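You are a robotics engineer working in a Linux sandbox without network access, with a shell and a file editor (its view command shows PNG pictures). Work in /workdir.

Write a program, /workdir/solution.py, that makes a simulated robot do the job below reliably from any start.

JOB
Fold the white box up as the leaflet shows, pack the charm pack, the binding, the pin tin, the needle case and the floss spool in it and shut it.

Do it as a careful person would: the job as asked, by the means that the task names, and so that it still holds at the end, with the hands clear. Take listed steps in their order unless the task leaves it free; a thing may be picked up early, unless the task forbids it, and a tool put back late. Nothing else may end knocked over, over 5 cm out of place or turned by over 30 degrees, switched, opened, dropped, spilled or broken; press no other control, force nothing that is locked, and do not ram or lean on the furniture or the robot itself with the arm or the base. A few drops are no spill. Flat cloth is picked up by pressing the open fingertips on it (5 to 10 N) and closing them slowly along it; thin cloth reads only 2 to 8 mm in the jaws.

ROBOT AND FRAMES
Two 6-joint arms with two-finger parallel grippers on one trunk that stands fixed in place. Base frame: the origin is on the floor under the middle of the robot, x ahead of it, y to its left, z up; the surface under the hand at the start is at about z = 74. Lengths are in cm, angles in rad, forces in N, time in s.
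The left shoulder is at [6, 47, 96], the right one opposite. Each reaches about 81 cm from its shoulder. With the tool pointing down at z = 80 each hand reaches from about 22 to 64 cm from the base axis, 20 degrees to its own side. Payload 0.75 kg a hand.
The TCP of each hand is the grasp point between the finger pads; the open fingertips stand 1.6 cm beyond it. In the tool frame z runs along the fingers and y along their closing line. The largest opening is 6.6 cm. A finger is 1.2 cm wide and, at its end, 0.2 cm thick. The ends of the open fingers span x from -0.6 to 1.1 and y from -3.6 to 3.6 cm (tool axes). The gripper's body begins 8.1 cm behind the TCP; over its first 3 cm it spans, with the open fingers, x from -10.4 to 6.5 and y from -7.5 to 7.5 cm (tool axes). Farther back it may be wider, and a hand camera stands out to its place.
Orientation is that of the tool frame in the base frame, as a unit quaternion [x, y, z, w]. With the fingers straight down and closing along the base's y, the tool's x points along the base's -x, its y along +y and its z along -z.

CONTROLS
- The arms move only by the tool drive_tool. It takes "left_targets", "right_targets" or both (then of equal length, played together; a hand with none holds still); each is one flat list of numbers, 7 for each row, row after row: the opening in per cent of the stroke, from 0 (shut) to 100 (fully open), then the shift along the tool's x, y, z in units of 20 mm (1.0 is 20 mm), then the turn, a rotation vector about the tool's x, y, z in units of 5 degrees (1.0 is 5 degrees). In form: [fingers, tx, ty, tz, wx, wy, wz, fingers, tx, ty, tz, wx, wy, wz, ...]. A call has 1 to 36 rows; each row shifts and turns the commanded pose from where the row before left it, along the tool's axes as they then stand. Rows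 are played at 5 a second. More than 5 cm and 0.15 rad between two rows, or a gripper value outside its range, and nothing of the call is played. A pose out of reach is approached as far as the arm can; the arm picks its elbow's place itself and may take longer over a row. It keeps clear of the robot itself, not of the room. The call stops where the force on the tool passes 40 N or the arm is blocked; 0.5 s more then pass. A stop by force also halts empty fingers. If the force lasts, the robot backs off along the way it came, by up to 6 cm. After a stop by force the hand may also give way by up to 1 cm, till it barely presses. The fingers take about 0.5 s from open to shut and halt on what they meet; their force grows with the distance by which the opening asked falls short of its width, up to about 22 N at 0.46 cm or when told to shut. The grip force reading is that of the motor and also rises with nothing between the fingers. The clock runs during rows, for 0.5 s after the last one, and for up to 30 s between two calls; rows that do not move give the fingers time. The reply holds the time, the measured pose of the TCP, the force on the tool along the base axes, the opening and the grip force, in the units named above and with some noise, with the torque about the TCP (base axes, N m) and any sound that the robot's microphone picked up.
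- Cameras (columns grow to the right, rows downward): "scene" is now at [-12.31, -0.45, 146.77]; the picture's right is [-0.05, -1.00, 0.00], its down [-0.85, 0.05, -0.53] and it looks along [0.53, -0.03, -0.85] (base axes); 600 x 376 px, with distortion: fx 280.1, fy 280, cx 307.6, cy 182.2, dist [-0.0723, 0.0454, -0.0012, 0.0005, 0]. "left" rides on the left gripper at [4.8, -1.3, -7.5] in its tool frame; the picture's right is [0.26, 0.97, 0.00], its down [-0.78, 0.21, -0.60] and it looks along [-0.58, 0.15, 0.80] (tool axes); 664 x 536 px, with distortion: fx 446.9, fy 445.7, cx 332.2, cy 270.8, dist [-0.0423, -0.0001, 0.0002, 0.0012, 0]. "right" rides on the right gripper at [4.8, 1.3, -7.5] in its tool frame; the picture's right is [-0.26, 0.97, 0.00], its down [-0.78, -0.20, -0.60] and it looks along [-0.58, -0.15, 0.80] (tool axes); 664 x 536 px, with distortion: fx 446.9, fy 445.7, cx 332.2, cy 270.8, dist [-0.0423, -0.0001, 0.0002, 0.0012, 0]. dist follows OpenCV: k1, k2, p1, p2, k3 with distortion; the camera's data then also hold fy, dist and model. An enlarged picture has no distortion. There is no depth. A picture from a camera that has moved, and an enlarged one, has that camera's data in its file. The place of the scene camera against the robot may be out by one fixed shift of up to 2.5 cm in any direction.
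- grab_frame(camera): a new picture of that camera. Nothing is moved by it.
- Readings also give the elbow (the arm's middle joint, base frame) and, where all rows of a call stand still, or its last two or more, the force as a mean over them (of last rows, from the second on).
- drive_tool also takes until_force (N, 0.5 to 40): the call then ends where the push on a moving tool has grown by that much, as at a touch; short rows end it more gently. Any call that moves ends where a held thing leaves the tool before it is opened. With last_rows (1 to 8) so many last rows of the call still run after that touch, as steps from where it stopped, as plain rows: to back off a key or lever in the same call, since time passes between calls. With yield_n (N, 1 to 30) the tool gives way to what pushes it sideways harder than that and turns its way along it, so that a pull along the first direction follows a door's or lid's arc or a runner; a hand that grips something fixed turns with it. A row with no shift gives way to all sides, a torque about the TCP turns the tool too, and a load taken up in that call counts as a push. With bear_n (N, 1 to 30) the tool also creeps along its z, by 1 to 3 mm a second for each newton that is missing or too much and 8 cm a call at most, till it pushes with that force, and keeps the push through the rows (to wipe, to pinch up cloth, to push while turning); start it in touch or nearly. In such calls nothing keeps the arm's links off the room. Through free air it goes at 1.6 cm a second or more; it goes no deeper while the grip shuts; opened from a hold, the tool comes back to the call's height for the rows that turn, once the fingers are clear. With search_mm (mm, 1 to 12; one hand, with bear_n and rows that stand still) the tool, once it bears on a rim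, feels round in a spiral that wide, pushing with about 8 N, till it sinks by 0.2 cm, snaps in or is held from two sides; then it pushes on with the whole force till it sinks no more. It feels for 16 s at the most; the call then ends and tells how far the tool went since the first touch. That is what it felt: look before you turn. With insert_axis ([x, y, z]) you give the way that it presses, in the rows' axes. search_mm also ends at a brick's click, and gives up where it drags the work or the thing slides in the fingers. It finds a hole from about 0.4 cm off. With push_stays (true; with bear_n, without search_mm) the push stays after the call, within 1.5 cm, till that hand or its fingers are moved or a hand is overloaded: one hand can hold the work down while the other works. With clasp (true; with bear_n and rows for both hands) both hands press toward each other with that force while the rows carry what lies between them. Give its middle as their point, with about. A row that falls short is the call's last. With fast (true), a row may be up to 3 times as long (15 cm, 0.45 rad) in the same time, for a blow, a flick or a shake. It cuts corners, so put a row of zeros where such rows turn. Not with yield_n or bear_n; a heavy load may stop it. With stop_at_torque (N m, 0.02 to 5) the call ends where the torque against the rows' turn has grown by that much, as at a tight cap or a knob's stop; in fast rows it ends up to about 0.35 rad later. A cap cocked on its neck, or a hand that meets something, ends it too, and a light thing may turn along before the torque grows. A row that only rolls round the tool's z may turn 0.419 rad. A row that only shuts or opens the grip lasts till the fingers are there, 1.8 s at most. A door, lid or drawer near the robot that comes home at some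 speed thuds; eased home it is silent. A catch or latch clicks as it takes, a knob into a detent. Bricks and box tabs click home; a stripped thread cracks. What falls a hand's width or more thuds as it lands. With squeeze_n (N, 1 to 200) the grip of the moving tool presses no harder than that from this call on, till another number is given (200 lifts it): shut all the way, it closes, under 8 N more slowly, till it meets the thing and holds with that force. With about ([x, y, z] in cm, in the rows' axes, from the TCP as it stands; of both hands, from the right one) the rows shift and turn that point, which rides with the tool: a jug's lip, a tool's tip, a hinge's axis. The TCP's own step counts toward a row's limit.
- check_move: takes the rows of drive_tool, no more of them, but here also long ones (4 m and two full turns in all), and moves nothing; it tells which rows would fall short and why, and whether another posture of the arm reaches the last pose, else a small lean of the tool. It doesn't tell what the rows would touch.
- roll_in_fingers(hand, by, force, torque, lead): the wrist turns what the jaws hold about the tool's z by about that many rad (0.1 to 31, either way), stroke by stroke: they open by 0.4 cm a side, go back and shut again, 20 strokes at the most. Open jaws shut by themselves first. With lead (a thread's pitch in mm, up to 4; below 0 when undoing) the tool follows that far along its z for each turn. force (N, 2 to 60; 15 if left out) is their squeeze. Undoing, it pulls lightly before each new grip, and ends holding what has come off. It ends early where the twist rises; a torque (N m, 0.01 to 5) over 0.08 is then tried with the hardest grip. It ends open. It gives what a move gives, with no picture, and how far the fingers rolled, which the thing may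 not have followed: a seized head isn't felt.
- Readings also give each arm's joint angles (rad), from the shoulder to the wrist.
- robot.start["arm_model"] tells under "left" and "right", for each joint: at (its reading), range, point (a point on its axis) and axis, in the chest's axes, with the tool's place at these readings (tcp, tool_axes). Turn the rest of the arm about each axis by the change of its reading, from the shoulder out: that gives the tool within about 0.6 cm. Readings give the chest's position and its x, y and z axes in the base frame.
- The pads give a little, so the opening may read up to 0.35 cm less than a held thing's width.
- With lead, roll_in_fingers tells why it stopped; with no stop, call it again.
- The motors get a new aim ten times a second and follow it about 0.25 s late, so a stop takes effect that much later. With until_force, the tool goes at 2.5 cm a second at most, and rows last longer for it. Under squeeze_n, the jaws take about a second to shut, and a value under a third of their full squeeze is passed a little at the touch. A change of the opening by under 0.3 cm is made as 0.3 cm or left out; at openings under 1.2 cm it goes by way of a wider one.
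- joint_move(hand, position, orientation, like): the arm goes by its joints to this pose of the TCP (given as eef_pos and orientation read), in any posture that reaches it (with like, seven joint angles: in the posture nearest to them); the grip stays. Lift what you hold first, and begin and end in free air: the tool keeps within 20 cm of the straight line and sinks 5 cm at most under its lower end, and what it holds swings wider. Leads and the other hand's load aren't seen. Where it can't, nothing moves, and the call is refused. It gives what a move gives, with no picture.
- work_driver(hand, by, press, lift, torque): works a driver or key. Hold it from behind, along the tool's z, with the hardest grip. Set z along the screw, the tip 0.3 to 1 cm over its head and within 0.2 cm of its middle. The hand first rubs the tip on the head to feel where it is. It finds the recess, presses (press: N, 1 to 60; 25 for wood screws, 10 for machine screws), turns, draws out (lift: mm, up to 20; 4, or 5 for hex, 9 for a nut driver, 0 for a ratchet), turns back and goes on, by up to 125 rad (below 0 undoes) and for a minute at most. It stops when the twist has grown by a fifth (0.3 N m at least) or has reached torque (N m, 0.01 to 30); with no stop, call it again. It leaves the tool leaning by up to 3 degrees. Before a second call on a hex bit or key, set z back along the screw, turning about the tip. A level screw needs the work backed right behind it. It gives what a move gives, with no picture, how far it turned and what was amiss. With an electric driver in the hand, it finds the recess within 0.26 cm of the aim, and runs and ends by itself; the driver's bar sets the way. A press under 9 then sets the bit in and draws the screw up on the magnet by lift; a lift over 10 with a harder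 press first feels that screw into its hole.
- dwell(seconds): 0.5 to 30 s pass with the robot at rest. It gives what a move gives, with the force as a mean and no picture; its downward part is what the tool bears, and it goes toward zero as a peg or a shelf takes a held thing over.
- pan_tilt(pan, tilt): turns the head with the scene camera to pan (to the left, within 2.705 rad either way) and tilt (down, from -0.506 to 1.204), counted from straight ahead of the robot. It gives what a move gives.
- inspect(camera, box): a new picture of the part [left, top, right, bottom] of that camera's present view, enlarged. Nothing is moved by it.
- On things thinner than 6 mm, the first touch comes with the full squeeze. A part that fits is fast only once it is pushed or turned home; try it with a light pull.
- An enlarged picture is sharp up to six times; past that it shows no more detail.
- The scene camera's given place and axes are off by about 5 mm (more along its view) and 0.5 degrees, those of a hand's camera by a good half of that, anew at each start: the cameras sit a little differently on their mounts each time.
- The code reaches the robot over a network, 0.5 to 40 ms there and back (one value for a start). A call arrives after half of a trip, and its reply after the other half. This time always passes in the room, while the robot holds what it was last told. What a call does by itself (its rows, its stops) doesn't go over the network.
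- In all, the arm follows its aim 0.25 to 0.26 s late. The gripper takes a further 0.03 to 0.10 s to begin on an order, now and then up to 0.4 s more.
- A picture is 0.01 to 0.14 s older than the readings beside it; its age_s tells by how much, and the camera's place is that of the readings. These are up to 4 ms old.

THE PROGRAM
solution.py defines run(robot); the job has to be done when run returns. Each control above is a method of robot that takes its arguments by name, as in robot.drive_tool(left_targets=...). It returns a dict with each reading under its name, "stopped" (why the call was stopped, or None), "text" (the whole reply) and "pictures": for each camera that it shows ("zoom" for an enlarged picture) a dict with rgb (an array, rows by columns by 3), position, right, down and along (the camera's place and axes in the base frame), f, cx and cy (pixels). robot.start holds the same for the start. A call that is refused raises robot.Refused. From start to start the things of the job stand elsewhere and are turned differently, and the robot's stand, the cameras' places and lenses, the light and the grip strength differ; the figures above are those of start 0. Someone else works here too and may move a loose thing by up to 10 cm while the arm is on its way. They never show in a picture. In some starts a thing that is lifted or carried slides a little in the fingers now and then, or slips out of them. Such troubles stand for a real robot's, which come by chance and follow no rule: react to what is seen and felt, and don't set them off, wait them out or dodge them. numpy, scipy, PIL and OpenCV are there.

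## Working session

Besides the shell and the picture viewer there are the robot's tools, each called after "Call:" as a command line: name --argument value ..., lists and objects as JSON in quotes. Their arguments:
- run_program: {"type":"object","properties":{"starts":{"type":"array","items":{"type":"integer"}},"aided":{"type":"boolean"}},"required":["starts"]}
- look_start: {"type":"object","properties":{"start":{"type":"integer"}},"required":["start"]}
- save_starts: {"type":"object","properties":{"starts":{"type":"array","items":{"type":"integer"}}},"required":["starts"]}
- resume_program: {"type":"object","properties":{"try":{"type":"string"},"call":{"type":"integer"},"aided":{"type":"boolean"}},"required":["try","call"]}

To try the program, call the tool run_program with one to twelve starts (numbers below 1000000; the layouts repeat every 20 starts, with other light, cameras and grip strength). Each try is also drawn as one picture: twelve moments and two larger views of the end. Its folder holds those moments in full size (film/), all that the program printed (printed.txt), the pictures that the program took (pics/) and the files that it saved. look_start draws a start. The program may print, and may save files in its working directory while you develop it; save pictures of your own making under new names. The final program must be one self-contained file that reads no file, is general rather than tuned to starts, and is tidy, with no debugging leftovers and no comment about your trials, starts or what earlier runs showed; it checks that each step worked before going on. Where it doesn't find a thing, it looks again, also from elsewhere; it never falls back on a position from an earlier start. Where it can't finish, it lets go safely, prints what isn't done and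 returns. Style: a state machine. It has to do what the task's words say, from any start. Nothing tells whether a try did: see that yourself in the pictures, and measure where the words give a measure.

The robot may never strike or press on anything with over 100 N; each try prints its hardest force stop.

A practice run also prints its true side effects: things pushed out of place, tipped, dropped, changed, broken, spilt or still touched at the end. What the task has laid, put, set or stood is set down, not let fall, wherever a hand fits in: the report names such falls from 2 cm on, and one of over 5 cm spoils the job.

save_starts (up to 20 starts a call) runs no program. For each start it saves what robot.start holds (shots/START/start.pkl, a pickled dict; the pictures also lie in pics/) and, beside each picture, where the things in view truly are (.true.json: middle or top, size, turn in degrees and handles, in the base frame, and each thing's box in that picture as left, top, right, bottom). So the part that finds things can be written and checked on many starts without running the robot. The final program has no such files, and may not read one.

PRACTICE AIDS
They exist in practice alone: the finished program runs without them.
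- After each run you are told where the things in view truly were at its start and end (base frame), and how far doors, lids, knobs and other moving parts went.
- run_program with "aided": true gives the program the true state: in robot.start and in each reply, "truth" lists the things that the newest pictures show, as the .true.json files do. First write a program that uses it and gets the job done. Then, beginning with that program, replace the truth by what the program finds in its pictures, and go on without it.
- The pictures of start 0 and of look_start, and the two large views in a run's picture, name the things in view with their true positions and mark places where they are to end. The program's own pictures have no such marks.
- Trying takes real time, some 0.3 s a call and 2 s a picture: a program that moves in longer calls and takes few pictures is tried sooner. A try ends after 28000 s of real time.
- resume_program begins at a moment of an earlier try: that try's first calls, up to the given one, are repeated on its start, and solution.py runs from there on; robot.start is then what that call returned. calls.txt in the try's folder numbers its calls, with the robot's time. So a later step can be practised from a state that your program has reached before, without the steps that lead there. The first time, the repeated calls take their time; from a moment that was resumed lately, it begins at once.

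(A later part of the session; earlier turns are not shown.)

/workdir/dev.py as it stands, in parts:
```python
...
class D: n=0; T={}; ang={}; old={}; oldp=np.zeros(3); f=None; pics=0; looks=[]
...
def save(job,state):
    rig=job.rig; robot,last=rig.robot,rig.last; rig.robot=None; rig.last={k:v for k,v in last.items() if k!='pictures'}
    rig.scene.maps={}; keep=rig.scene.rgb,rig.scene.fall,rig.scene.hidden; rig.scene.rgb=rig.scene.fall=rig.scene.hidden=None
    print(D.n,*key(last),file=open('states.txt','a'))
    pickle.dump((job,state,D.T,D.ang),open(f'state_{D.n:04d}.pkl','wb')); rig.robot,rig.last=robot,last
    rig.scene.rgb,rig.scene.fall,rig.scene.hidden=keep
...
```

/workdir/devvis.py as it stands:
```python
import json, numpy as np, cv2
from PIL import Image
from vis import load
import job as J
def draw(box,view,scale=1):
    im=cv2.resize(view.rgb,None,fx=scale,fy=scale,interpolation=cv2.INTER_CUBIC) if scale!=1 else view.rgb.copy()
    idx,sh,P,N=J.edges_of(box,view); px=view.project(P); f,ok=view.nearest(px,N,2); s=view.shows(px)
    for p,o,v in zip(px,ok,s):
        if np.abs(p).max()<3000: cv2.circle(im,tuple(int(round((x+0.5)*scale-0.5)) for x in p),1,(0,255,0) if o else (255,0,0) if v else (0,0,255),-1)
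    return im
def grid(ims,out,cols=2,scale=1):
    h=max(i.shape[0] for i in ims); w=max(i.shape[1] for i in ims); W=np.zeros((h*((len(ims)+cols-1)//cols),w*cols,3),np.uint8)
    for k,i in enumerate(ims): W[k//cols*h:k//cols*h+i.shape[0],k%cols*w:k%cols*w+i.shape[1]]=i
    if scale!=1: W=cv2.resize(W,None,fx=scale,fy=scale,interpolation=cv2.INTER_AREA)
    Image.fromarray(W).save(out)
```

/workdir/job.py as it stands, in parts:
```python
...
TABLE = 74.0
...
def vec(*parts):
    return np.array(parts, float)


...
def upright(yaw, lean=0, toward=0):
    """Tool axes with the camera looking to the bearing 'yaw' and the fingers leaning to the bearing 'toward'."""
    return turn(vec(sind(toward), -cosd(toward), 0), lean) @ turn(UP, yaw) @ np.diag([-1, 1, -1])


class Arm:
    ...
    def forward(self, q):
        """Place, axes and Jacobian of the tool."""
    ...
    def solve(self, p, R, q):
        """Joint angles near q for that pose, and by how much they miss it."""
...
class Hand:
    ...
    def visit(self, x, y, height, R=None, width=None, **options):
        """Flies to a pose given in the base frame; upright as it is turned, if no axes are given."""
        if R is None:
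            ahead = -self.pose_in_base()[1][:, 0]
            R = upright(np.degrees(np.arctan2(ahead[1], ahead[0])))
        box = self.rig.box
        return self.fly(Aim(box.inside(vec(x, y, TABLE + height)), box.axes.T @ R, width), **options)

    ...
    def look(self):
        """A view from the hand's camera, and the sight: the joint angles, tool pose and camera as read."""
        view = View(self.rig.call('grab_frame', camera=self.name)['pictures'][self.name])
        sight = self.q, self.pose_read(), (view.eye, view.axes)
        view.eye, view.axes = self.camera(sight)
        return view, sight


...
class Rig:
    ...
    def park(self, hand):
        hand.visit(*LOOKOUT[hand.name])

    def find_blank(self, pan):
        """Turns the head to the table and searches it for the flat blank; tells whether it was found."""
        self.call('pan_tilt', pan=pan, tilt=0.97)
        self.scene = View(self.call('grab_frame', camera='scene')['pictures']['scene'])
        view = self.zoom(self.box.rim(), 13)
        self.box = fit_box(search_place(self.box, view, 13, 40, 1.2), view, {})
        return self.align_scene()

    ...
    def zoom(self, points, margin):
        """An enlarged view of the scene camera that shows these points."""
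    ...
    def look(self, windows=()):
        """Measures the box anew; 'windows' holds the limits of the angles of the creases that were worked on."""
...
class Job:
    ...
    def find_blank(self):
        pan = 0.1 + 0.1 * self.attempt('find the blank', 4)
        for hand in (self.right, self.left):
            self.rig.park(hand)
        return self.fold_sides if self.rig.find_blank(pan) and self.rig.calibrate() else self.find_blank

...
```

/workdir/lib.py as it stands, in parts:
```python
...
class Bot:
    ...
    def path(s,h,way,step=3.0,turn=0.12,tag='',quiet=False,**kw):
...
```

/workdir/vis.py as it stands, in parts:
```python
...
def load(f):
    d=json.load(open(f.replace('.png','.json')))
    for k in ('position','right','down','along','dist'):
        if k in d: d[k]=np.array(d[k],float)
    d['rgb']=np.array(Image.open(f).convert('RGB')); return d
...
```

```bash
cd /workdir && python3 show.py 076 637 700
```

```text
##### 076_start1
[637] shut_lid r p=[-0. -13. 9.] e=[-0. 0.1 -0.] F=[-4 -7 5] w=0.0 g=19 | box[33.8 13.6 -7.6] LF=90 Ls=90 Fw=90 Wt=81 Iw=98 LB=87 RF=90 Rs=90 Bw=51 LW=99 Lid=45 RB=87 RW=
[638] shut_lid r p=[0.1 -10.1 3.] e=[0.1 -0. 0.] F=[-4 -9 4] w=0.0 g=19 | box[33.9 14. -7.9] 
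[639] shut_lid l p=[-0.1 19.5 10.8] e=[-0.1 -0.1 0.2] F=[2 1 3] w=6.58 g=0 | Bw=48 Lid=44 
[640] shut_lid l p=[-0. 13.8 8.5] e=[-0. 0.1 -0.1] F=[2 1 3] w=6.58 g=0 | 
[641] shut_lid l p=[0. 5.7 6.5] e=[0. -0.1 -0.3] F=[-5 2 6] w=6.58 g=0 | box[33.8 14.2 -7.4] Bw=89 Lid=73 RB=90 
 # over
[642] shut_lid r p=[0.1 -6. 13.5] e=[0.1 0.1 -0.3] F=[-5 -13 0] w=3.91 g=0 | LB=90 
[643] shut_lid r p=[0.4 -7. 9.1] e=[0.4 0.1 0.3] F=[1 3 3] w=3.91 g=0 | Lid=74 
[644] shut_lid r p=[0.1 -7.3 8.4] e=[0.1 -0.2 -0.4] F=[4 8 -1] w=3.91 g=0 | 
[645] shut_lid r p=[-0. -7.2 8.6] e=[-0. -0.1 -0.3] F=[-1 -2 -5] w=3.91 g=0 | 
 # caged
[646] shut_lid l p=[0.4 11.8 3.8] e=[0.4 -0. 0.1] F=[-5 1 5] w=6.58 g=0 | box[33.7 14.4 -7.4] 
[647] shut_lid l p=[-0.1 10.6 3.6] e=[-0.1 0.3 -0.1] F=[2 2 1] w=6.58 g=0 | Tk=83 
[648] shut_lid l p=[0.1 10.3 3.7] e=[0.1 0. -0.] F=[-5 3 2] w=6.58 g=0 | box[33.6 13.9 -7.7] Lid=73 Tk=90 
 # backed
[649] shut_lid r p=[-0.2 -6.8 8.7] e=[-0.2 0.1 -0.] F=[5 12 -3] w=3.63 g=1 | Tk=101 
 # short 0.18 tips [-0.2 -5.2 9.7] [-0.2 -8.3 7.8]
[650] shut_lid r p=[-0.1 -6.8 8.7] e=[-0.1 0.1 0.] F=[4 11 -3] w=3.36 g=1 | Tk=106 
 # short 0.01 tips [-0.2 -5.4 9.7] [-0.1 -8.2 7.8]
[651] shut_lid r p=[-0.1 -7. 7.4] e=[-0.1 0.2 0.6] F=[0 0 4] w=3.36 g=0 | Lid=79 Tk=109 
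 # lowered [-0.1 -5.8 8.5] [-0.1 -8.3 6.2]
[652] shut_lid r p=[-0. -7.2 6.9] e=[-0. 0.1 0.6] F=[-5 -12 1] w=3.13 g=2 | Lid=80 Tk=104 
 # [-0.1 -5.9 7.6] [-0. -8.6 6.1]
[653] shut_lid r p=[-0.1 -7.3 6.7] e=[-0.1 0.2 0.6] F=[-4 -15 2] w=3.38 g=0 | Lid=82 Tk=94 
 # [-0.1 -5.7 7.1] [-0. -9. 6.3]
[654] shut_lid r p=[-0.2 -8.5 6.5] e=[-0.2 0.3 0.6] F=[-6 -16 2] w=5.68 g=0 | box[33.5 13.1 -7.7] Lid=84 Tk=92 
 # [-0.2 -5.7 6.8] [-0.1 -11.4 6.3]
[655] shut_lid r p=[-0.2 -8.6 5.4] e=[-0.2 0.4 0.7] F=[3 8 2] w=5.98 g=0 | Bw=88 Tk=90 
 # [-0.2 -5.6 5.7] [-0.2 -11.6 5.1]
[656] shut_lid r p=[-0.3 -9.1 4.7] e=[-0.3 -0.1 -0.] F=[1 3 4] w=6.0 g=0 | Bw=89 
 # pressed [-0.4 -6.1 4.9]
[657] shut_lid dwell | 
[658] shut_lid l p=[0.1 14.8 11.7] e=[0.1 -0.2 -0.3] F=[-1 -1 -5] w=6.58 g=0 | Lid=91 
[659] lift_off r p=[-0.6 -9.1 11.9] e=[-0.3 0.2 -0.1] F=[1 -1 -5] w=5.98 g=0 | Bw=87 Tk=88 
[660] shut r p=[4.6 -40.3 28.4] e=[-0.1 -0.7 0.4] F=[6 7 4] w=5.98 g=0 | 
[661] shut l p=[-1. 18.1 30.3] e=[-0.5 -0.1 0.3] F=[-7 3 -4] w=6.58 g=0 | 
[662] shut dwell | 
[663] shut inspect | 
== END None 663
```

```bash
cd /workdir && ls runs/076_start1/pics | tail -5; python3 -c "
from PIL import Image
import glob
f=sorted(glob.glob('runs/076_start1/pics/*zoom.png'))[-1]
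a=Image.open(f); b=Image.open(sorted(glob.glob('runs/075_start1/pics/*zoom.png'))[-2])
W=Image.new('RGB',(1200,377)); W.paste(a,(0,0)); W.paste(b,(600,0)); W.save('v/a.png')
"
```

```text
698_zoom.json
698_zoom.png
726_zoom.json
726_zoom.png
```

View /workdir/v/a.png

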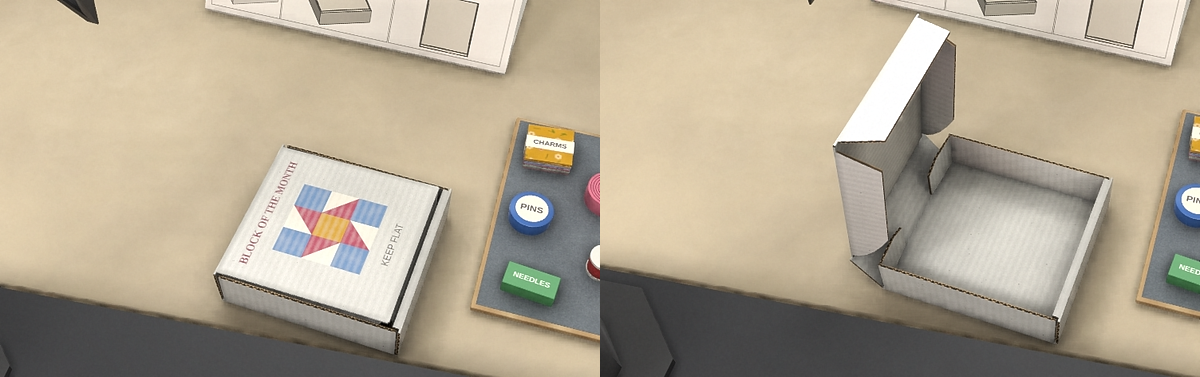

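```bash
cd /workdir && python3 - <<'EOF'
import json,glob,pickle,numpy as np
from PIL import Image
names=['charm pack','binding','pin tin','needle case','floss spool','kit box parts board']
for s in range(20):
    T={}
    for f in glob.glob(f'shots/{s}/pics/*.true.json'):
        for t in json.load(open(f))['things']: T[t['name']]=t
    print(s,' | '.join(f"{T[n]['centre'][0]:.0f},{T[n]['centre'][1]:.0f},{T[n]['yaw']:.0f}" if n in T else '-' for n in names), [n for n in T if n not in names and not n.startswith('white box')])
    if s in (0,7,13): print([T[n]['size'] for n in names if n in T])
EOF
ls runs/060*/pics | head -40; cat vis.py | head -20
```

```text
0 52,-9,-86 | 47,-16,-90 | 42,-8,-90 | 33,-10,-96 | 38,-17,-90 | - []
[[5.5, 5.5, 1.8], [5.0, 5.0, 2.2], [4.9, 4.9, 1.9], [5.6, 2.8, 1.7], [3.2, 3.0, 2.4]]
1 52,-8,-91 | 47,-15,-95 | 42,-7,-95 | 33,-8,-101 | 37,-15,-95 | 43,-11,-95 []
2 53,-7,-77 | 50,-15,-81 | 43,-8,-81 | 35,-10,-87 | 40,-17,-81 | 45,-11,-81 []
3 53,-8,-83 | 48,-16,-87 | 43,-8,-87 | 34,-10,-93 | 39,-17,-87 | 44,-12,-87 []
4 51,-9,-86 | 46,-16,-90 | 41,-8,-90 | 32,-10,-96 | 36,-17,-90 | 42,-12,-90 []
5 52,-7,-86 | 47,-15,-90 | 42,-7,-90 | 33,-8,-96 | 38,-15,-90 | 43,-11,-90 []
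6 52,-8,-86 | 47,-16,-90 | 42,-8,-90 | 33,-9,-96 | 37,-16,-90 | 43,-12,-90 ['doll quilt']
7 52,-8,-85 | 47,-16,-89 | 42,-8,-89 | 33,-10,-95 | 38,-17,-89 | 43,-12,-89 []
[[5.5, 5.5, 1.8], [5.0, 5.0, 2.2], [4.9, 4.9, 1.9], [5.6, 2.8, 1.7], [3.2, 3.0, 2.4], [16.0, 28.0, 0.8]]
8 52,-9,-84 | 47,-16,-88 | 42,-8,-88 | 33,-10,-94 | 37,-17,-88 | 43,-12,-88 []
9 52,-8,-81 | 47,-15,-85 | 42,-8,-85 | 33,-10,-91 | 38,-17,-85 | 43,-12,-85 []
10 52,-9,-91 | 46,-16,-95 | 42,-8,-95 | 32,-9,-101 | 36,-16,-95 | 42,-12,-95 []
11 53,-7,-79 | 49,-15,-83 | 43,-8,-83 | 34,-10,-89 | 40,-17,-83 | 45,-12,-83 []
12 52,-7,-77 | 48,-15,-81 | 42,-8,-81 | 34,-11,-87 | 39,-17,-81 | - []
13 51,-9,-86 | 46,-16,-90 | 41,-8,-90 | 32,-10,-96 | 36,-17,-90 | 42,-12,-90 []
[[5.5, 5.5, 1.8], [5.0, 5.0, 2.2], [4.9, 4.9, 1.9], [5.6, 2.8, 1.7], [3.2, 3.0, 2.4], [16.0, 28.0, 0.8]]
14 49,-9,-90 | 44,-16,-94 | 39,-8,-94 | 30,-9,-100 | 34,-16,-94 | 40,-12,-94 []
15 51,-8,-81 | 47,-16,-85 | 41,-8,-85 | 33,-11,-91 | 38,-17,-85 | 43,-12,-85 ['doll quilt']
16 51,-9,-86 | 46,-16,-90 | 41,-8,-90 | 32,-10,-96 | 36,-17,-90 | 42,-12,-90 []
17 51,-8,-84 | 46,-16,-88 | 41,-8,-88 | 32,-10,-94 | 37,-17,-88 | 42,-12,-88 []
18 51,-8,-86 | 46,-16,-90 | 41,-8,-90 | 32,-10,-96 | 36,-16,-90 | 42,-12,-90 []
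19 52,-10,-91 | 47,-17,-95 | 42,-8,-95 | 33,-9,-101 | 37,-16,-95 | 43,-12,-95 []
runs/060_start1/pics:
000_left.json
000_left.png
000_right.json
000_right.png
000_scene.json
000_scene.png
004_scene.json
004_scene.png
005_zoom.json
005_zoom.png
006_zoom.json
006_zoom.png
007_zoom.json
007_zoom.png

runs/060_start3/pics:
000_left.json
000_left.png
000_right.json
000_right.png
000_scene.json
000_scene.png
004_scene.json
004_scene.png
005_zoom.json
005_zoom.png
006_zoom.json
006_zoom.png
007_zoom.json
007_zoom.png
009_left.json
009_left.png
012_left.json
012_left.png
014_left.json
014_left.png
017_left.json
017_left.png
019_left.json
import json, numpy as np, cv2
from PIL import Image
def load(f):
    d=json.load(open(f.replace('.png','.json')))
    for k in ('position','right','down','along','dist'):
        if k in d: d[k]=np.array(d[k],float)
    d['rgb']=np.array(Image.open(f).convert('RGB')); return d
def proj(pic,P):
    d=np.asarray(P,float)-pic['position']; z=d@pic['along']
    x,y=d@pic['right']/z,d@pic['down']/z
    if 'dist' in pic:
        k1,k2,p1,p2,k3=pic['dist']; r2=x*x+y*y; k=1+k1*r2+k2*r2*r2+k3*r2**3
        x,y=x*k+2*p1*x*y+p2*(r2+2*x*x), y*k+p1*(r2+2*y*y)+2*p2*x*y
    return np.stack([pic['cx']+pic['f']*x,pic['cy']+pic.get('fy',pic['f'])*y],-1)
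```

```bash
cd /workdir && cat > solution.py <<'EOF'
import sys; sys.path.insert(0,'/workdir')
import dev, pickle
from job import *
def script(job):
    job.find_blank(); rig=job.rig; R=job.right; out=[]
    def keep(v,tag): out.append((tag,v.rgb,v.eye,v.axes,v.focal,v.centre,v.distortion))
    keep(rig.zoom(np.array([[24,-32,74],[62,-32,74],[24,22,74],[62,22,74.]]),1),'wide')
    for n in ('charm pack','binding','pin tin','needle case','floss spool'):
        c=np.array(dev.D.T[n]['centre'])
        keep(rig.zoom(c[None],5),'zoom '+n)
        A=upright(-90,22,90); p=c-9*A[:,2]
        R.visit(p[0],p[1],p[2]-TABLE,A); keep(R.look()[0],'hand '+n)
        rig.park(R)
    pickle.dump((out,dev.D.T),open('items.pkl','wb'))
def run(robot): dev.run(robot,script=script)
EOF
python3 - <<'EOF'
import pickle,numpy as np
from job import *
np.set_printoptions(precision=2,suppress=True)
job,name,T,ang=pickle.load(open('/workdir/runs/075_start1/state_0636.pkl','rb'))
h=job.right
for yaw in (-90,90):
  for (x,y,z,lean) in ((52,-8,76,22),(47,-16,76,22),(33,-10,76,22),(30,8,75.3,10),(38,8,75.3,15),(31,16,75.3,22),(38,16,75.3,25),(38,16,75.3,30),(38,16,82,30)):
    R=upright(yaw,lean,85); q=h.q.copy(); q[5]=-1 if yaw<0 else 0
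    q,e=h.arm.solve(vec(x,y,z),R,q); print(yaw,(x,y,z,lean),q,round(e,2))
EOF
```

```text
-90 (52, -8, 76, 22) [ 0.6   0.94  1.07  0.38  0.91 -4.31] 0.0
-90 (47, -16, 76, 22) [ 0.52  0.68  1.59  0.5   0.7  -4.56] 0.0
-90 (33, -10, 76, 22) [ 0.83  0.52  1.93  0.56  0.44 -4.36] 0.0
-90 (30, 8, 75.3, 10) [ 1.14  1.    0.94  0.07  1.04 -3.61] 0.0
-90 (38, 8, 75.3, 15) [ 1.    1.12  0.71  0.14  1.09 -3.76] 0.0
-90 (31, 16, 75.3, 22) [ 1.15  1.22  0.46  0.14  1.06 -3.6 ] 2.38
-90 (38, 16, 75.3, 25) [ 1.05  1.22  0.03  0.19  1.27 -3.69] 17.95
-90 (38, 16, 75.3, 30) [ 1.03  1.22  0.42  0.27  0.97 -3.78] 9.71
-90 (38, 16, 82, 30) [ 1.03  1.22  0.23  0.24  1.16 -3.72] 6.53
90 (52, -8, 76, 22) [ 0.6   0.94  1.07  0.37  0.91 -1.17] 0.0
90 (47, -16, 76, 22) [ 0.52  0.68  1.59  0.5   0.7  -1.41] 0.0
90 (33, -10, 76, 22) [ 0.83  0.52  1.93  0.56  0.44 -1.22] 0.0
90 (30, 8, 75.3, 10) [ 1.14  1.    0.94  0.07  1.04 -0.46] 0.0
90 (38, 8, 75.3, 15) [ 1.    1.12  0.7   0.14  1.09 -0.62] 0.0
90 (31, 16, 75.3, 22) [ 1.15  1.22  0.46  0.14  1.07 -0.46] 2.52
90 (38, 16, 75.3, 25) [ 1.05  1.22  0.03  0.19  1.27 -0.55] 17.98
90 (38, 16, 75.3, 30) [ 1.03  1.22  0.42  0.27  0.97 -0.64] 9.93
90 (38, 16, 82, 30) [ 1.03  1.22  0.22  0.24  1.17 -0.58] 6.99
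```

```bash
cd /workdir && python3 - <<'EOF'
import pickle,numpy as np
from job import *
np.set_printoptions(precision=2,suppress=True)
job,name,T,ang=pickle.load(open('/workdir/runs/075_start1/state_0636.pkl','rb'))
h=job.right; print(h.arm.limits, h.offsets)
def minlean(x,y,tow):
    for lean in range(0,60,2):
        ok=True
        for z in (75.3,81):
            R=upright(90,lean,tow); q,e=h.arm.solve(vec(x,y,z),R,vec(1,.9,1,0,1,-.6))
            ok&=e<0.01 and q[1]<1.19 and q[2]>0.5
        if ok: return lean
    return 99
for tow in (82,65):
  print(tow)
  for y in (2,4,6,8,10,12,14,16): print(y,[minlean(x,y,tow) for x in (28,31,34,37,40)])
EOF
```

```text
[[-3.05  3.05]
 [-1.82  1.22]
 [ 0.03  3.11]
 [-3.05  3.05]
 [-1.83  2.2 ]
 [-9.    9.  ]] [-0.01  0.    0.01  0.01 -0.01 -0.03]
82
2 [0, 0, 0, 0, 2]
4 [0, 0, 0, 2, 6]
6 [0, 0, 2, 6, 12]
8 [0, 4, 8, 12, 16]
10 [6, 8, 12, 16, 22]
12 [10, 14, 18, 22, 28]
14 [16, 20, 24, 28, 34]
16 [22, 24, 30, 36, 44]
65
2 [0, 0, 0, 0, 2]
4 [0, 0, 0, 2, 6]
6 [0, 0, 2, 6, 10]
8 [0, 4, 6, 10, 14]
10 [6, 8, 12, 16, 20]
12 [10, 14, 16, 20, 26]
14 [16, 18, 22, 26, 32]
16 [20, 24, 28, 32, 38]
```

Call:
run_program --starts '[2,6,14,35,50,77]' --aided true

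```text
start 2: the program ran to its end; ended at 68 s after 55 calls; force stops 0; side effects: none; picture: runs/077_start2/film.png
truly, at the start (base frame, cm): white box middle [42.6, 18.3, 74.1], turned -7.0 degrees; charm pack middle [53.4, -6.6, 75.7], turned -77.0 degrees; white box inside top [42.7, 18.5, 74.3], turned -7.0 degrees; binding middle [49.6, -14.8, 75.9], turned -81.0 degrees; pin tin middle [43.4, -7.6, 75.7], turned -81.0 degrees; needle case middle [34.8, -10.4, 75.6], turned -87.0 degrees; floss spool middle [40.3, -16.7, 76.0], turned -81.0 degrees; white box left side middle [31.2, 19.7, 74.1], turned to 0.0 degrees (shut 90.0, open 0.0); white box left front ear middle [29.8, 7.5, 74.1], turned to -0.0 degrees (shut 90.0, open 0.0); white box front wall middle [41.3, 6.3, 74.1], turned to -0.0 degrees (shut 90.0, open 0.0); white box wall top middle [40.9, 3.6, 74.1], turned to -0.0 degrees (shut 90.0, open 0.0); kit box parts board middle [45.0, -11.4, 74.4], turned -81.0 degrees; white box inner wall middle [40.6, 0.9, 74.1], turned to 0.0 degrees (shut 90.0, open 0.0); white box left back ear middle [32.6, 31.6, 74.1], turned to 0.0 degrees (shut 90.0, open 0.0); white box back wall middle [44.0, 30.3, 74.1], turned to -0.0 degrees (shut 90.0, open 0.0); white box right side middle [54.1, 17.0, 74.1], turned to 0.0 degrees (shut 90.0, open 0.0)
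truly, at the end (base frame, cm): white box middle [42.6, 18.3, 74.1], turned -7.0 degrees; charm pack middle [53.4, -6.6, 75.7], turned -77.0 degrees; white box inside top [42.7, 18.5, 74.3], turned -7.0 degrees; binding middle [49.6, -14.8, 75.9], turned -81.0 degrees; pin tin middle [43.4, -7.6, 75.7], turned -81.0 degrees; needle case middle [34.8, -10.4, 75.6], turned -87.0 degrees; floss spool middle [40.3, -16.7, 76.0], turned -81.0 degrees; white box left back ear middle [32.6, 31.6, 74.1], turned to 0.0 degrees (shut 90.0, open 0.0); white box back wall middle [44.0, 30.3, 74.1], turned to -0.0 degrees (shut 90.0, open 0.0); white box left lid wing middle [34.9, 43.3, 74.1], turned to 0.0 degrees (shut 90.0, open 0.0); white box left side middle [31.2, 19.7, 74.1], turned to 0.0 degrees (shut 90.0, open 0.0); white box lid middle [45.4, 41.8, 74.1], turned to 0.0 degrees (shut 90.0, open 0.0); kit box parts board middle [45.0, -11.4, 74.4], turned -81.0 degrees; white box right back ear middle [55.5, 28.9, 74.1], turned to 0.0 degrees (shut 90.0, open 0.0); white box right lid wing middle [55.9, 40.9, 74.1], turned to 0.0 degrees (shut 90.0, open 0.0); white box lid flap middle [46.6, 52.8, 74.1], turned to 0.0 degrees (shut 90.0, open 0.0)
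truly, parts that move: white box left side turns from 90 (shut) to 0 (open) degrees: 0 at the start, 0 to 0 on the way, 0 at the end; white box left front ear turns from 90 (shut) to 0 (open) degrees: -0 at the start, -0 to -0 on the way, -0 at the end; white box front wall turns from 90 (shut) to 0 (open) degrees: -0 at the start, -0 to -0 on the way, -0 at the end; white box wall top turns from 90 (shut) to 0 (open) degrees: -0 at the start, -0 to -0 on the way, -0 at the end; white box inner wall turns from 90 (shut) to 0 (open) degrees: 0 at the start, 0 to 0 on the way, 0 at the end; white box left back ear turns from 90 (shut) to 0 (open) degrees: 0 at the start, 0 to 0 on the way, 0 at the end; white box back wall turns from 90 (shut) to 0 (open) degrees: -0 at the start, -0 to -0 on the way, -0 at the end; white box right side turns from 90 (shut) to 0 (open) degrees: 0 at the start, 0 to 0 on the way, 0 at the end

start 6: the program ran to its end; ended at 70 s after 55 calls; force stops 0; side effects: none; picture: runs/077_start6/film.png
truly, at the start (base frame, cm): white box middle [44.7, 20.9, 74.1], turned 0.0 degrees; charm pack middle [51.7, -8.0, 75.7], turned -86.0 degrees; white box inside top [44.7, 21.1, 74.3], turned 0.0 degrees; binding middle [46.6, -15.5, 75.9], turned -90.0 degrees; pin tin middle [41.7, -7.5, 75.7], turned -90.0 degrees; needle case middle [32.7, -8.9, 75.6], turned -96.0 degrees; floss spool middle [37.1, -16.0, 76.0], turned -90.0 degrees; kit box parts board middle [42.6, -11.5, 74.4], turned -90.0 degrees; doll quilt middle [64.1, -33.2, 75.9], its own corners [[61.7, -37.5, 74.1], [55.2, -32.1, 74.1], [77.2, -33.3, 74.1], [72.4, -44.7, 74.1]], 26% lying open; white box left front ear middle [33.1, 8.7, 74.1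], turned to -0.0 degrees (shut 90.0, open 0.0); white box left side middle [33.2, 21.0, 74.1], turned to 0.0 degrees (shut 90.0, open 0.0); white box inner wall middle [44.7, 3.4, 74.1], turned to 0.0 degrees (shut 90.0, open 0.0); white box front wall middle [44.7, 8.9, 74.1], turned to -0.0 degrees (shut 90.0, open 0.0); white box wall top middle [44.7, 6.1, 74.1], turned to -0.0 degrees (shut 90.0, open 0.0); white box left back ear middle [33.2, 33.0, 74.1], turned to 0.0 degrees (shut 90.0, open 0.0); white box back wall middle [44.7, 33.0, 74.1], turned to -0.0 degrees (shut 90.0, open 0.0)
truly, at the end (base frame, cm): white box middle [44.7, 20.9, 74.1], turned 0.0 degrees; charm pack middle [51.7, -8.0, 75.7], turned -86.0 degrees; white box inside top [44.7, 21.1, 74.3], turned 0.0 degrees; binding middle [46.6, -15.5, 75.9], turned -90.0 degrees; pin tin middle [41.7, -7.5, 75.7], turned -90.0 degrees; needle case middle [32.7, -8.9, 75.6], turned -96.0 degrees; floss spool middle [37.1, -16.0, 76.0], turned -90.0 degrees; white box left back ear middle [33.2, 33.0, 74.1], turned to 0.0 degrees (shut 90.0, open 0.0); white box back wall middle [44.7, 33.0, 74.1], turned to -0.0 degrees (shut 90.0, open 0.0); white box left side middle [33.2, 21.0, 74.1], turned to 0.0 degrees (shut 90.0, open 0.0); kit box parts board middle [42.6, -11.5, 74.4], turned -90.0 degrees; white box left lid wing middle [34.2, 44.9, 74.1], turned to 0.0 degrees (shut 90.0, open 0.0); white box lid middle [44.8, 44.6, 74.1], turned to 0.0 degrees (shut 90.0, open 0.0); white box right back ear middle [56.3, 33.0, 74.1], turned to 0.0 degrees (shut 90.0, open 0.0); white box left front ear middle [33.1, 8.7, 74.1], turned to -0.0 degrees (shut 90.0, open 0.0); white box right side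 middle [56.3, 20.9, 74.1], turned to 0.0 degrees (shut 90.0, open 0.0)
truly, parts that move: white box left front ear turns from 90 (shut) to 0 (open) degrees: -0 at the start, -0 to -0 on the way, -0 at the end; white box left side turns from 90 (shut) to 0 (open) degrees: 0 at the start, 0 to 0 on the way, 0 at the end; white box inner wall turns from 90 (shut) to 0 (open) degrees: 0 at the start, 0 to 0 on the way, 0 at the end; white box front wall turns from 90 (shut) to 0 (open) degrees: -0 at the start, -0 to -0 on the way, -0 at the end; white box wall top turns from 90 (shut) to 0 (open) degrees: -0 at the start, -0 to -0 on the way, -0 at the end; white box left back ear turns from 90 (shut) to 0 (open) degrees: 0 at the start, 0 to 0 on the way, 0 at the end; white box back wall turns from 90 (shut) to 0 (open) degrees: -0 at the start, -0 to -0 on the way, -0 at the end; white box left lid wing turns from 90 (shut) to 0 (open) degrees: 0 at the start, 0 to 0 on the way, 0 at the end

start 14: the program ran to its end; ended at 67 s after 55 calls; force stops 0; side effects: none; picture: runs/077_start14/film.png
truly, at the start (base frame, cm): white box middle [45.5, 19.2, 74.1], turned -7.0 degrees; charm pack middle [49.1, -9.4, 75.7], turned -90.0 degrees; white box inside top [45.5, 19.4, 74.3], turned -7.0 degrees; binding middle [43.5, -16.5, 75.9], turned -94.0 degrees; pin tin middle [39.1, -8.2, 75.7], turned -94.0 degrees; needle case middle [30.0, -9.0, 75.6], turned -100.0 degrees; floss spool middle [34.0, -16.3, 76.0], turned -94.0 degrees; white box left side middle [34.0, 20.6, 74.1], turned to 0.0 degrees (shut 90.0, open 0.0); white box left front ear middle [32.5, 8.5, 74.1], turned to -0.0 degrees (shut 90.0, open 0.0); white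 box front wall middle [44.0, 7.2, 74.1], turned to -0.0 degrees (shut 90.0, open 0.0); white box wall top middle [43.6, 4.5, 74.1], turned to -0.0 degrees (shut 90.0, open 0.0); white box left back ear middle [35.5, 32.5, 74.1], turned to 0.0 degrees (shut 90.0, open 0.0); white box back wall middle [46.9, 31.2, 74.1], turned to -0.0 degrees (shut 90.0, open 0.0); white box inner wall middle [43.3, 1.8, 74.1], turned to 0.0 degrees (shut 90.0, open 0.0); white box right side middle [56.9, 17.8, 74.1], turned to 0.0 degrees (shut 90.0, open 0.0); kit box parts board middle [39.8, -12.2, 74.4], turned -94.0 degrees
truly, at the end (base frame, cm): white box middle [45.5, 19.2, 74.1], turned -7.0 degrees; charm pack middle [49.1, -9.4, 75.7], turned -90.0 degrees; white box inside top [45.5, 19.4, 74.3], turned -7.0 degrees; binding middle [43.5, -16.5, 75.9], turned -94.0 degrees; pin tin middle [39.1, -8.2, 75.7], turned -94.0 degrees; needle case middle [30.0, -9.0, 75.6], turned -100.0 degrees; floss spool middle [34.0, -16.3, 76.0], turned -94.0 degrees; white box left back ear middle [35.5, 32.5, 74.1], turned to 0.0 degrees (shut 90.0, open 0.0); kit box parts board middle [39.8, -12.2, 74.4], turned -94.0 degrees; white box back wall middle [46.9, 31.2, 74.1], turned to -0.0 degrees (shut 90.0, open 0.0); white box left side middle [34.0, 20.6, 74.1], turned to 0.0 degrees (shut 90.0, open 0.0); white box left lid wing middle [37.9, 44.3, 74.1], turned to 0.0 degrees (shut 90.0, open 0.0); white box lid middle [48.4, 42.6, 74.1], turned to 0.0 degrees (shut 90.0, open 0.0); white box right back ear middle [58.4, 29.7, 74.1], turned to 0.0 degrees (shut 90.0, open 0.0); white box left front ear middle [32.5, 8.5, 74.1], turned to -0.0 degrees (shut 90.0, open 0.0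); white box right lid wing middle [58.9, 41.7, 74.1], turned to 0.0 degrees (shut 90.0, open 0.0)
truly, parts that move: white box left side turns from 90 (shut) to 0 (open) degrees: 0 at the start, 0 to 0 on the way, 0 at the end; white box left front ear turns from 90 (shut) to 0 (open) degrees: -0 at the start, -0 to -0 on the way, -0 at the end; white box front wall turns from 90 (shut) to 0 (open) degrees: -0 at the start, -0 to -0 on the way, -0 at the end; white box wall top turns from 90 (shut) to 0 (open) degrees: -0 at the start, -0 to -0 on the way, -0 at the end; white box left back ear turns from 90 (shut) to 0 (open) degrees: 0 at the start, 0 to 0 on the way, 0 at the end; white box back wall turns from 90 (shut) to 0 (open) degrees: -0 at the start, -0 to -0 on the way, -0 at the end; white box inner wall turns from 90 (shut) to 0 (open) degrees: 0 at the start, 0 to 0 on the way, 0 at the end; white box right side turns from 90 (shut) to 0 (open) degrees: 0 at the start, 0 to 0 on the way, 0 at the end

start 35: the program ran to its end; ended at 70 s after 55 calls; force stops 0; side effects: none; picture: runs/077_start35/film.png
truly, at the start (base frame, cm): white box middle [42.1, 21.2, 74.1], turned 12.0 degrees; charm pack middle [51.4, -8.2, 75.7], turned -81.0 degrees; white box inside top [42.1, 21.3, 74.3], turned 12.0 degrees; binding middle [47.1, -16.1, 75.9], turned -85.0 degrees; pin tin middle [41.4, -8.5, 75.7], turned -85.0 degrees; needle case middle [32.6, -10.7, 75.6], turned -91.0 degrees; floss spool middle [37.6, -17.3, 76.0], turned -85.0 degrees; white box left front ear middle [33.5, 6.7, 74.1], turned to -0.0 degrees (shut 90.0, open 0.0); white box left side middle [30.8, 18.7, 74.1], turned to 0.0 degrees (shut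 90.0, open 0.0); white box front wall middle [44.7, 9.4, 74.1], turned to -0.0 degrees (shut 90.0, open 0.0); white box wall top middle [45.3, 6.7, 74.1], turned to -0.0 degrees (shut 90.0, open 0.0); white box inner wall middle [45.9, 4.1, 74.1], turned to 0.0 degrees (shut 90.0, open 0.0); kit box parts board middle [42.8, -12.4, 74.4], turned -85.0 degrees; white box left back ear middle [28.3, 30.4, 74.1], turned to 0.0 degrees (shut 90.0, open 0.0); white box back wall middle [39.6, 33.0, 74.1], turned to -0.0 degrees (shut 90.0, open 0.0); white box right front ear middle [56.0, 11.7, 74.1], turned to -0.0 degrees (shut 90.0, open 0.0)
truly, at the end (base frame, cm): white box middle [42.1, 21.2, 74.1], turned 12.0 degrees; charm pack middle [51.4, -8.2, 75.7], turned -81.0 degrees; white box inside top [42.1, 21.3, 74.3], turned 12.0 degrees; binding middle [47.1, -16.1, 75.9], turned -85.0 degrees; pin tin middle [41.4, -8.5, 75.7], turned -85.0 degrees; needle case middle [32.6, -10.7, 75.6], turned -91.0 degrees; floss spool middle [37.6, -17.3, 76.0], turned -85.0 degrees; white box back wall middle [39.6, 33.0, 74.1], turned to -0.0 degrees (shut 90.0, open 0.0); white box left back ear middle [28.3, 30.4, 74.1], turned to 0.0 degrees (shut 90.0, open 0.0); kit box parts board middle [42.8, -12.4, 74.4], turned -85.0 degrees; white box lid middle [37.1, 44.2, 74.1], turned to 0.0 degrees (shut 90.0, open 0.0); white box left lid wing middle [26.7, 42.3, 74.1], turned to 0.0 degrees (shut 90.0, open 0.0); white box left side middle [30.8, 18.7, 74.1], turned to 0.0 degrees (shut 90.0, open 0.0); white box right back ear middle [50.8, 35.4, 74.1], turned to 0.0 degrees (shut 90.0, open 0.0); white box right lid wing middle [47.3, 46.8, 74.1], turned to 0.0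 degrees (shut 90.0, open 0.0); white box right side middle [53.4, 23.6, 74.1], turned to 0.0 degrees (shut 90.0, open 0.0)
truly, parts that move: white box left front ear turns from 90 (shut) to 0 (open) degrees: -0 at the start, -0 to -0 on the way, -0 at the end; white box left side turns from 90 (shut) to 0 (open) degrees: 0 at the start, 0 to 0 on the way, 0 at the end; white box front wall turns from 90 (shut) to 0 (open) degrees: -0 at the start, -0 to -0 on the way, -0 at the end; white box wall top turns from 90 (shut) to 0 (open) degrees: -0 at the start, -0 to -0 on the way, -0 at the end; white box inner wall turns from 90 (shut) to 0 (open) degrees: 0 at the start, 0 to 0 on the way, 0 at the end; white box left back ear turns from 90 (shut) to 0 (open) degrees: 0 at the start, 0 to 0 on the way, 0 at the end; white box back wall turns from 90 (shut) to 0 (open) degrees: -0 at the start, -0 to -0 on the way, -0 at the end; white box right front ear turns from 90 (shut) to 0 (open) degrees: -0 at the start, -0 to -0 on the way, -0 at the end

start 50: the program ran to its end; ended at 69 s after 55 calls; force stops 0; side effects: none; picture: runs/077_start50/film.png
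truly, at the start (base frame, cm): white box middle [46.5, 22.2, 74.1], turned -7.0 degrees; charm pack middle [51.5, -9.4, 75.7], turned -91.0 degrees; white box inside top [46.6, 22.4, 74.3], turned -7.0 degrees; binding middle [45.8, -16.4, 75.9], turned -95.0 degrees; pin tin middle [41.6, -8.0, 75.7], turned -95.0 degrees; needle case middle [32.5, -8.7, 75.6], turned -101.0 degrees; floss spool middle [36.3, -16.1, 76.0], turned -95.0 degrees; white box left side middle [35.1, 23.7, 74.1], turned to 0.0 degrees (shut 90.0, open 0.0); white box left front ear middle [33.5, 11.5, 74.1], turned to -0.0 degrees (shut 90.0, open 0.0); white box front wall middle [45.0, 10.2, 74.1], turned to -0.0 degrees (shut 90.0, open 0.0); white box wall top middle [44.7, 7.5, 74.1], turned to -0.0 degrees (shut 90.0, open 0.0); white box inner wall middle [44.3, 4.9, 74.1], turned to 0.0 degrees (shut 90.0, open 0.0); white box left back ear middle [36.6, 35.6, 74.1], turned to 0.0 degrees (shut 90.0, open 0.0); white box back wall middle [48.1, 34.2, 74.1], turned to -0.0 degrees (shut 90.0, open 0.0); white box right side middle [58.0, 20.8, 74.1], turned to 0.0 degrees (shut 90.0, open 0.0); white box right front ear middle [56.5, 8.6, 74.1], turned to -0.0 degrees (shut 90.0, open 0.0)
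truly, at the end (base frame, cm): white box middle [46.5, 22.2, 74.1], turned -7.0 degrees; charm pack middle [51.5, -9.4, 75.7], turned -91.0 degrees; white box inside top [46.6, 22.4, 74.3], turned -7.0 degrees; binding middle [45.8, -16.4, 75.9], turned -95.0 degrees; pin tin middle [41.6, -8.0, 75.7], turned -95.0 degrees; needle case middle [32.5, -8.7, 75.6], turned -101.0 degrees; floss spool middle [36.3, -16.1, 76.0], turned -95.0 degrees; white box left back ear middle [36.6, 35.6, 74.1], turned to 0.0 degrees (shut 90.0, open 0.0); white box left side middle [35.1, 23.7, 74.1], turned to 0.0 degrees (shut 90.0, open 0.0); kit box parts board middle [42.2, -12.1, 74.4], turned -95.0 degrees; white box back wall middle [48.1, 34.2, 74.1], turned to -0.0 degrees (shut 90.0, open 0.0); white box left lid wing middle [39.0, 47.3, 74.1], turned to 0.0 degrees (shut 90.0, open 0.0); white box lid middle [49.5, 45.7, 74.1], turned to 0.0 degrees (shut 90.0, open 0.0); white box left front ear middle [33.5, 11.5, 74.1], turned to -0.0 degrees (shut 90.0, open 0.0); white box front wall middle [45.0, 10.2, 74.1], turned to -0.0 degrees (shut 90.0, open 0.0); white box right back ear middle [59.5, 32.7, 74.1], turned to 0.0 degrees (shut 90.0, open 0.0)
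truly, parts that move: white box left side turns from 90 (shut) to 0 (open) degrees: 0 at the start, 0 to 0 on the way, 0 at the end; white box left front ear turns from 90 (shut) to 0 (open) degrees: -0 at the start, -0 to -0 on the way, -0 at the end; white box front wall turns from 90 (shut) to 0 (open) degrees: -0 at the start, -0 to -0 on the way, -0 at the end; white box wall top turns from 90 (shut) to 0 (open) degrees: -0 at the start, -0 to -0 on the way, -0 at the end; white box inner wall turns from 90 (shut) to 0 (open) degrees: 0 at the start, 0 to 0 on the way, 0 at the end; white box left back ear turns from 90 (shut) to 0 (open) degrees: 0 at the start, 0 to 0 on the way, 0 at the end; white box back wall turns from 90 (shut) to 0 (open) degrees: -0 at the start, -0 to -0 on the way, -0 at the end; white box right side turns from 90 (shut) to 0 (open) degrees: 0 at the start, 0 to 0 on the way, 0 at the end

start 77: the program ran to its end; ended at 67 s after 55 calls; force stops 0; side effects: none; picture: runs/077_start77/film.png
truly, at the start (base frame, cm): white box middle [44.8, 18.5, 74.1], turned 5.0 degrees; charm pack middle [50.8, -8.2, 75.7], turned -84.0 degrees; white box inside top [44.8, 18.7, 74.3], turned 5.0 degrees; binding middle [46.1, -15.9, 75.9], turned -88.0 degrees; pin tin middle [40.8, -8.0, 75.7], turned -88.0 degrees; needle case middle [31.9, -9.8, 75.6], turned -94.0 degrees; floss spool middle [36.6, -16.7, 76.0], turned -88.0 degrees; white box left side middle [33.3, 17.4, 74.1], turned to 0.0 degrees (shut 90.0, open 0.0); white box left front ear middle [34.4, 5.3, 74.1], turned to -0.0 degrees (shut 90.0, open 0.0); kit box parts board middle [41.9, -12.0, 74.4], turned -88.0 degrees; white box left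 back ear middle [32.2, 29.4, 74.1], turned to 0.0 degrees (shut 90.0, open 0.0); white box front wall middle [45.9, 6.5, 74.1], turned to -0.0 degrees (shut 90.0, open 0.0); white box wall top middle [46.2, 3.8, 74.1], turned to -0.0 degrees (shut 90.0, open 0.0); white box inner wall middle [46.4, 1.1, 74.1], turned to 0.0 degrees (shut 90.0, open 0.0); white box back wall middle [43.7, 30.5, 74.1], turned to -0.0 degrees (shut 90.0, open 0.0); white box right side middle [56.3, 19.6, 74.1], turned to 0.0 degrees (shut 90.0, open 0.0)
truly, at the end (base frame, cm): white box middle [44.8, 18.5, 74.1], turned 5.0 degrees; charm pack middle [50.8, -8.2, 75.7], turned -84.0 degrees; white box inside top [44.8, 18.7, 74.3], turned 5.0 degrees; binding middle [46.1, -15.9, 75.9], turned -88.0 degrees; pin tin middle [40.8, -8.0, 75.7], turned -88.0 degrees; needle case middle [31.9, -9.8, 75.6], turned -94.0 degrees; floss spool middle [36.6, -16.7, 76.0], turned -88.0 degrees; white box left back ear middle [32.2, 29.4, 74.1], turned to 0.0 degrees (shut 90.0, open 0.0); white box back wall middle [43.7, 30.5, 74.1], turned to -0.0 degrees (shut 90.0, open 0.0); kit box parts board middle [41.9, -12.0, 74.4], turned -88.0 degrees; white box left lid wing middle [32.0, 41.4, 74.1], turned to 0.0 degrees (shut 90.0, open 0.0); white box lid middle [42.6, 42.0, 74.1], turned to 0.0 degrees (shut 90.0, open 0.0); white box left side middle [33.3, 17.4, 74.1], turned to 0.0 degrees (shut 90.0, open 0.0); white box right back ear middle [55.2, 31.6, 74.1], turned to 0.0 degrees (shut 90.0, open 0.0); white box right lid wing middle [53.1, 43.3, 74.1], turned to 0.0 degrees (shut 90.0, open 0.0); white box lid flap middle [41.6, 53.1, 74.1], turned to 0.0 degrees (shut 90.0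, open 0.0)
truly, parts that move: white box left side turns from 90 (shut) to 0 (open) degrees: 0 at the start, 0 to 0 on the way, 0 at the end; white box left front ear turns from 90 (shut) to 0 (open) degrees: -0 at the start, -0 to -0 on the way, -0 at the end; white box left back ear turns from 90 (shut) to 0 (open) degrees: 0 at the start, 0 to 0 on the way, 0 at the end; white box front wall turns from 90 (shut) to 0 (open) degrees: -0 at the start, -0 to -0 on the way, -0 at the end; white box wall top turns from 90 (shut) to 0 (open) degrees: -0 at the start, -0 to -0 on the way, -0 at the end; white box inner wall turns from 90 (shut) to 0 (open) degrees: 0 at the start, 0 to 0 on the way, 0 at the end; white box back wall turns from 90 (shut) to 0 (open) degrees: -0 at the start, -0 to -0 on the way, -0 at the end; white box right side turns from 90 (shut) to 0 (open) degrees: 0 at the start, 0 to 0 on the way, 0 at the end
```

```bash
cd /workdir && cat > t4.py <<'EOF'
import pickle,glob,numpy as np,cv2
from devvis import grid
ims=[]
for f in sorted(glob.glob('runs/077*/items.pkl')):
    out,T=pickle.load(open(f,'rb'))
    for tag,rgb,*_ in out:
        if tag in ('wide','zoom floss spool','hand charm pack','hand floss spool'): ims.append(cv2.resize(rgb,(450,int(450*rgb.shape[0]/rgb.shape[1])),interpolation=cv2.INTER_AREA)[:300])
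grid(ims,'v/a.png',4)
EOF
python3 t4.py
```

```text
(no output)
```

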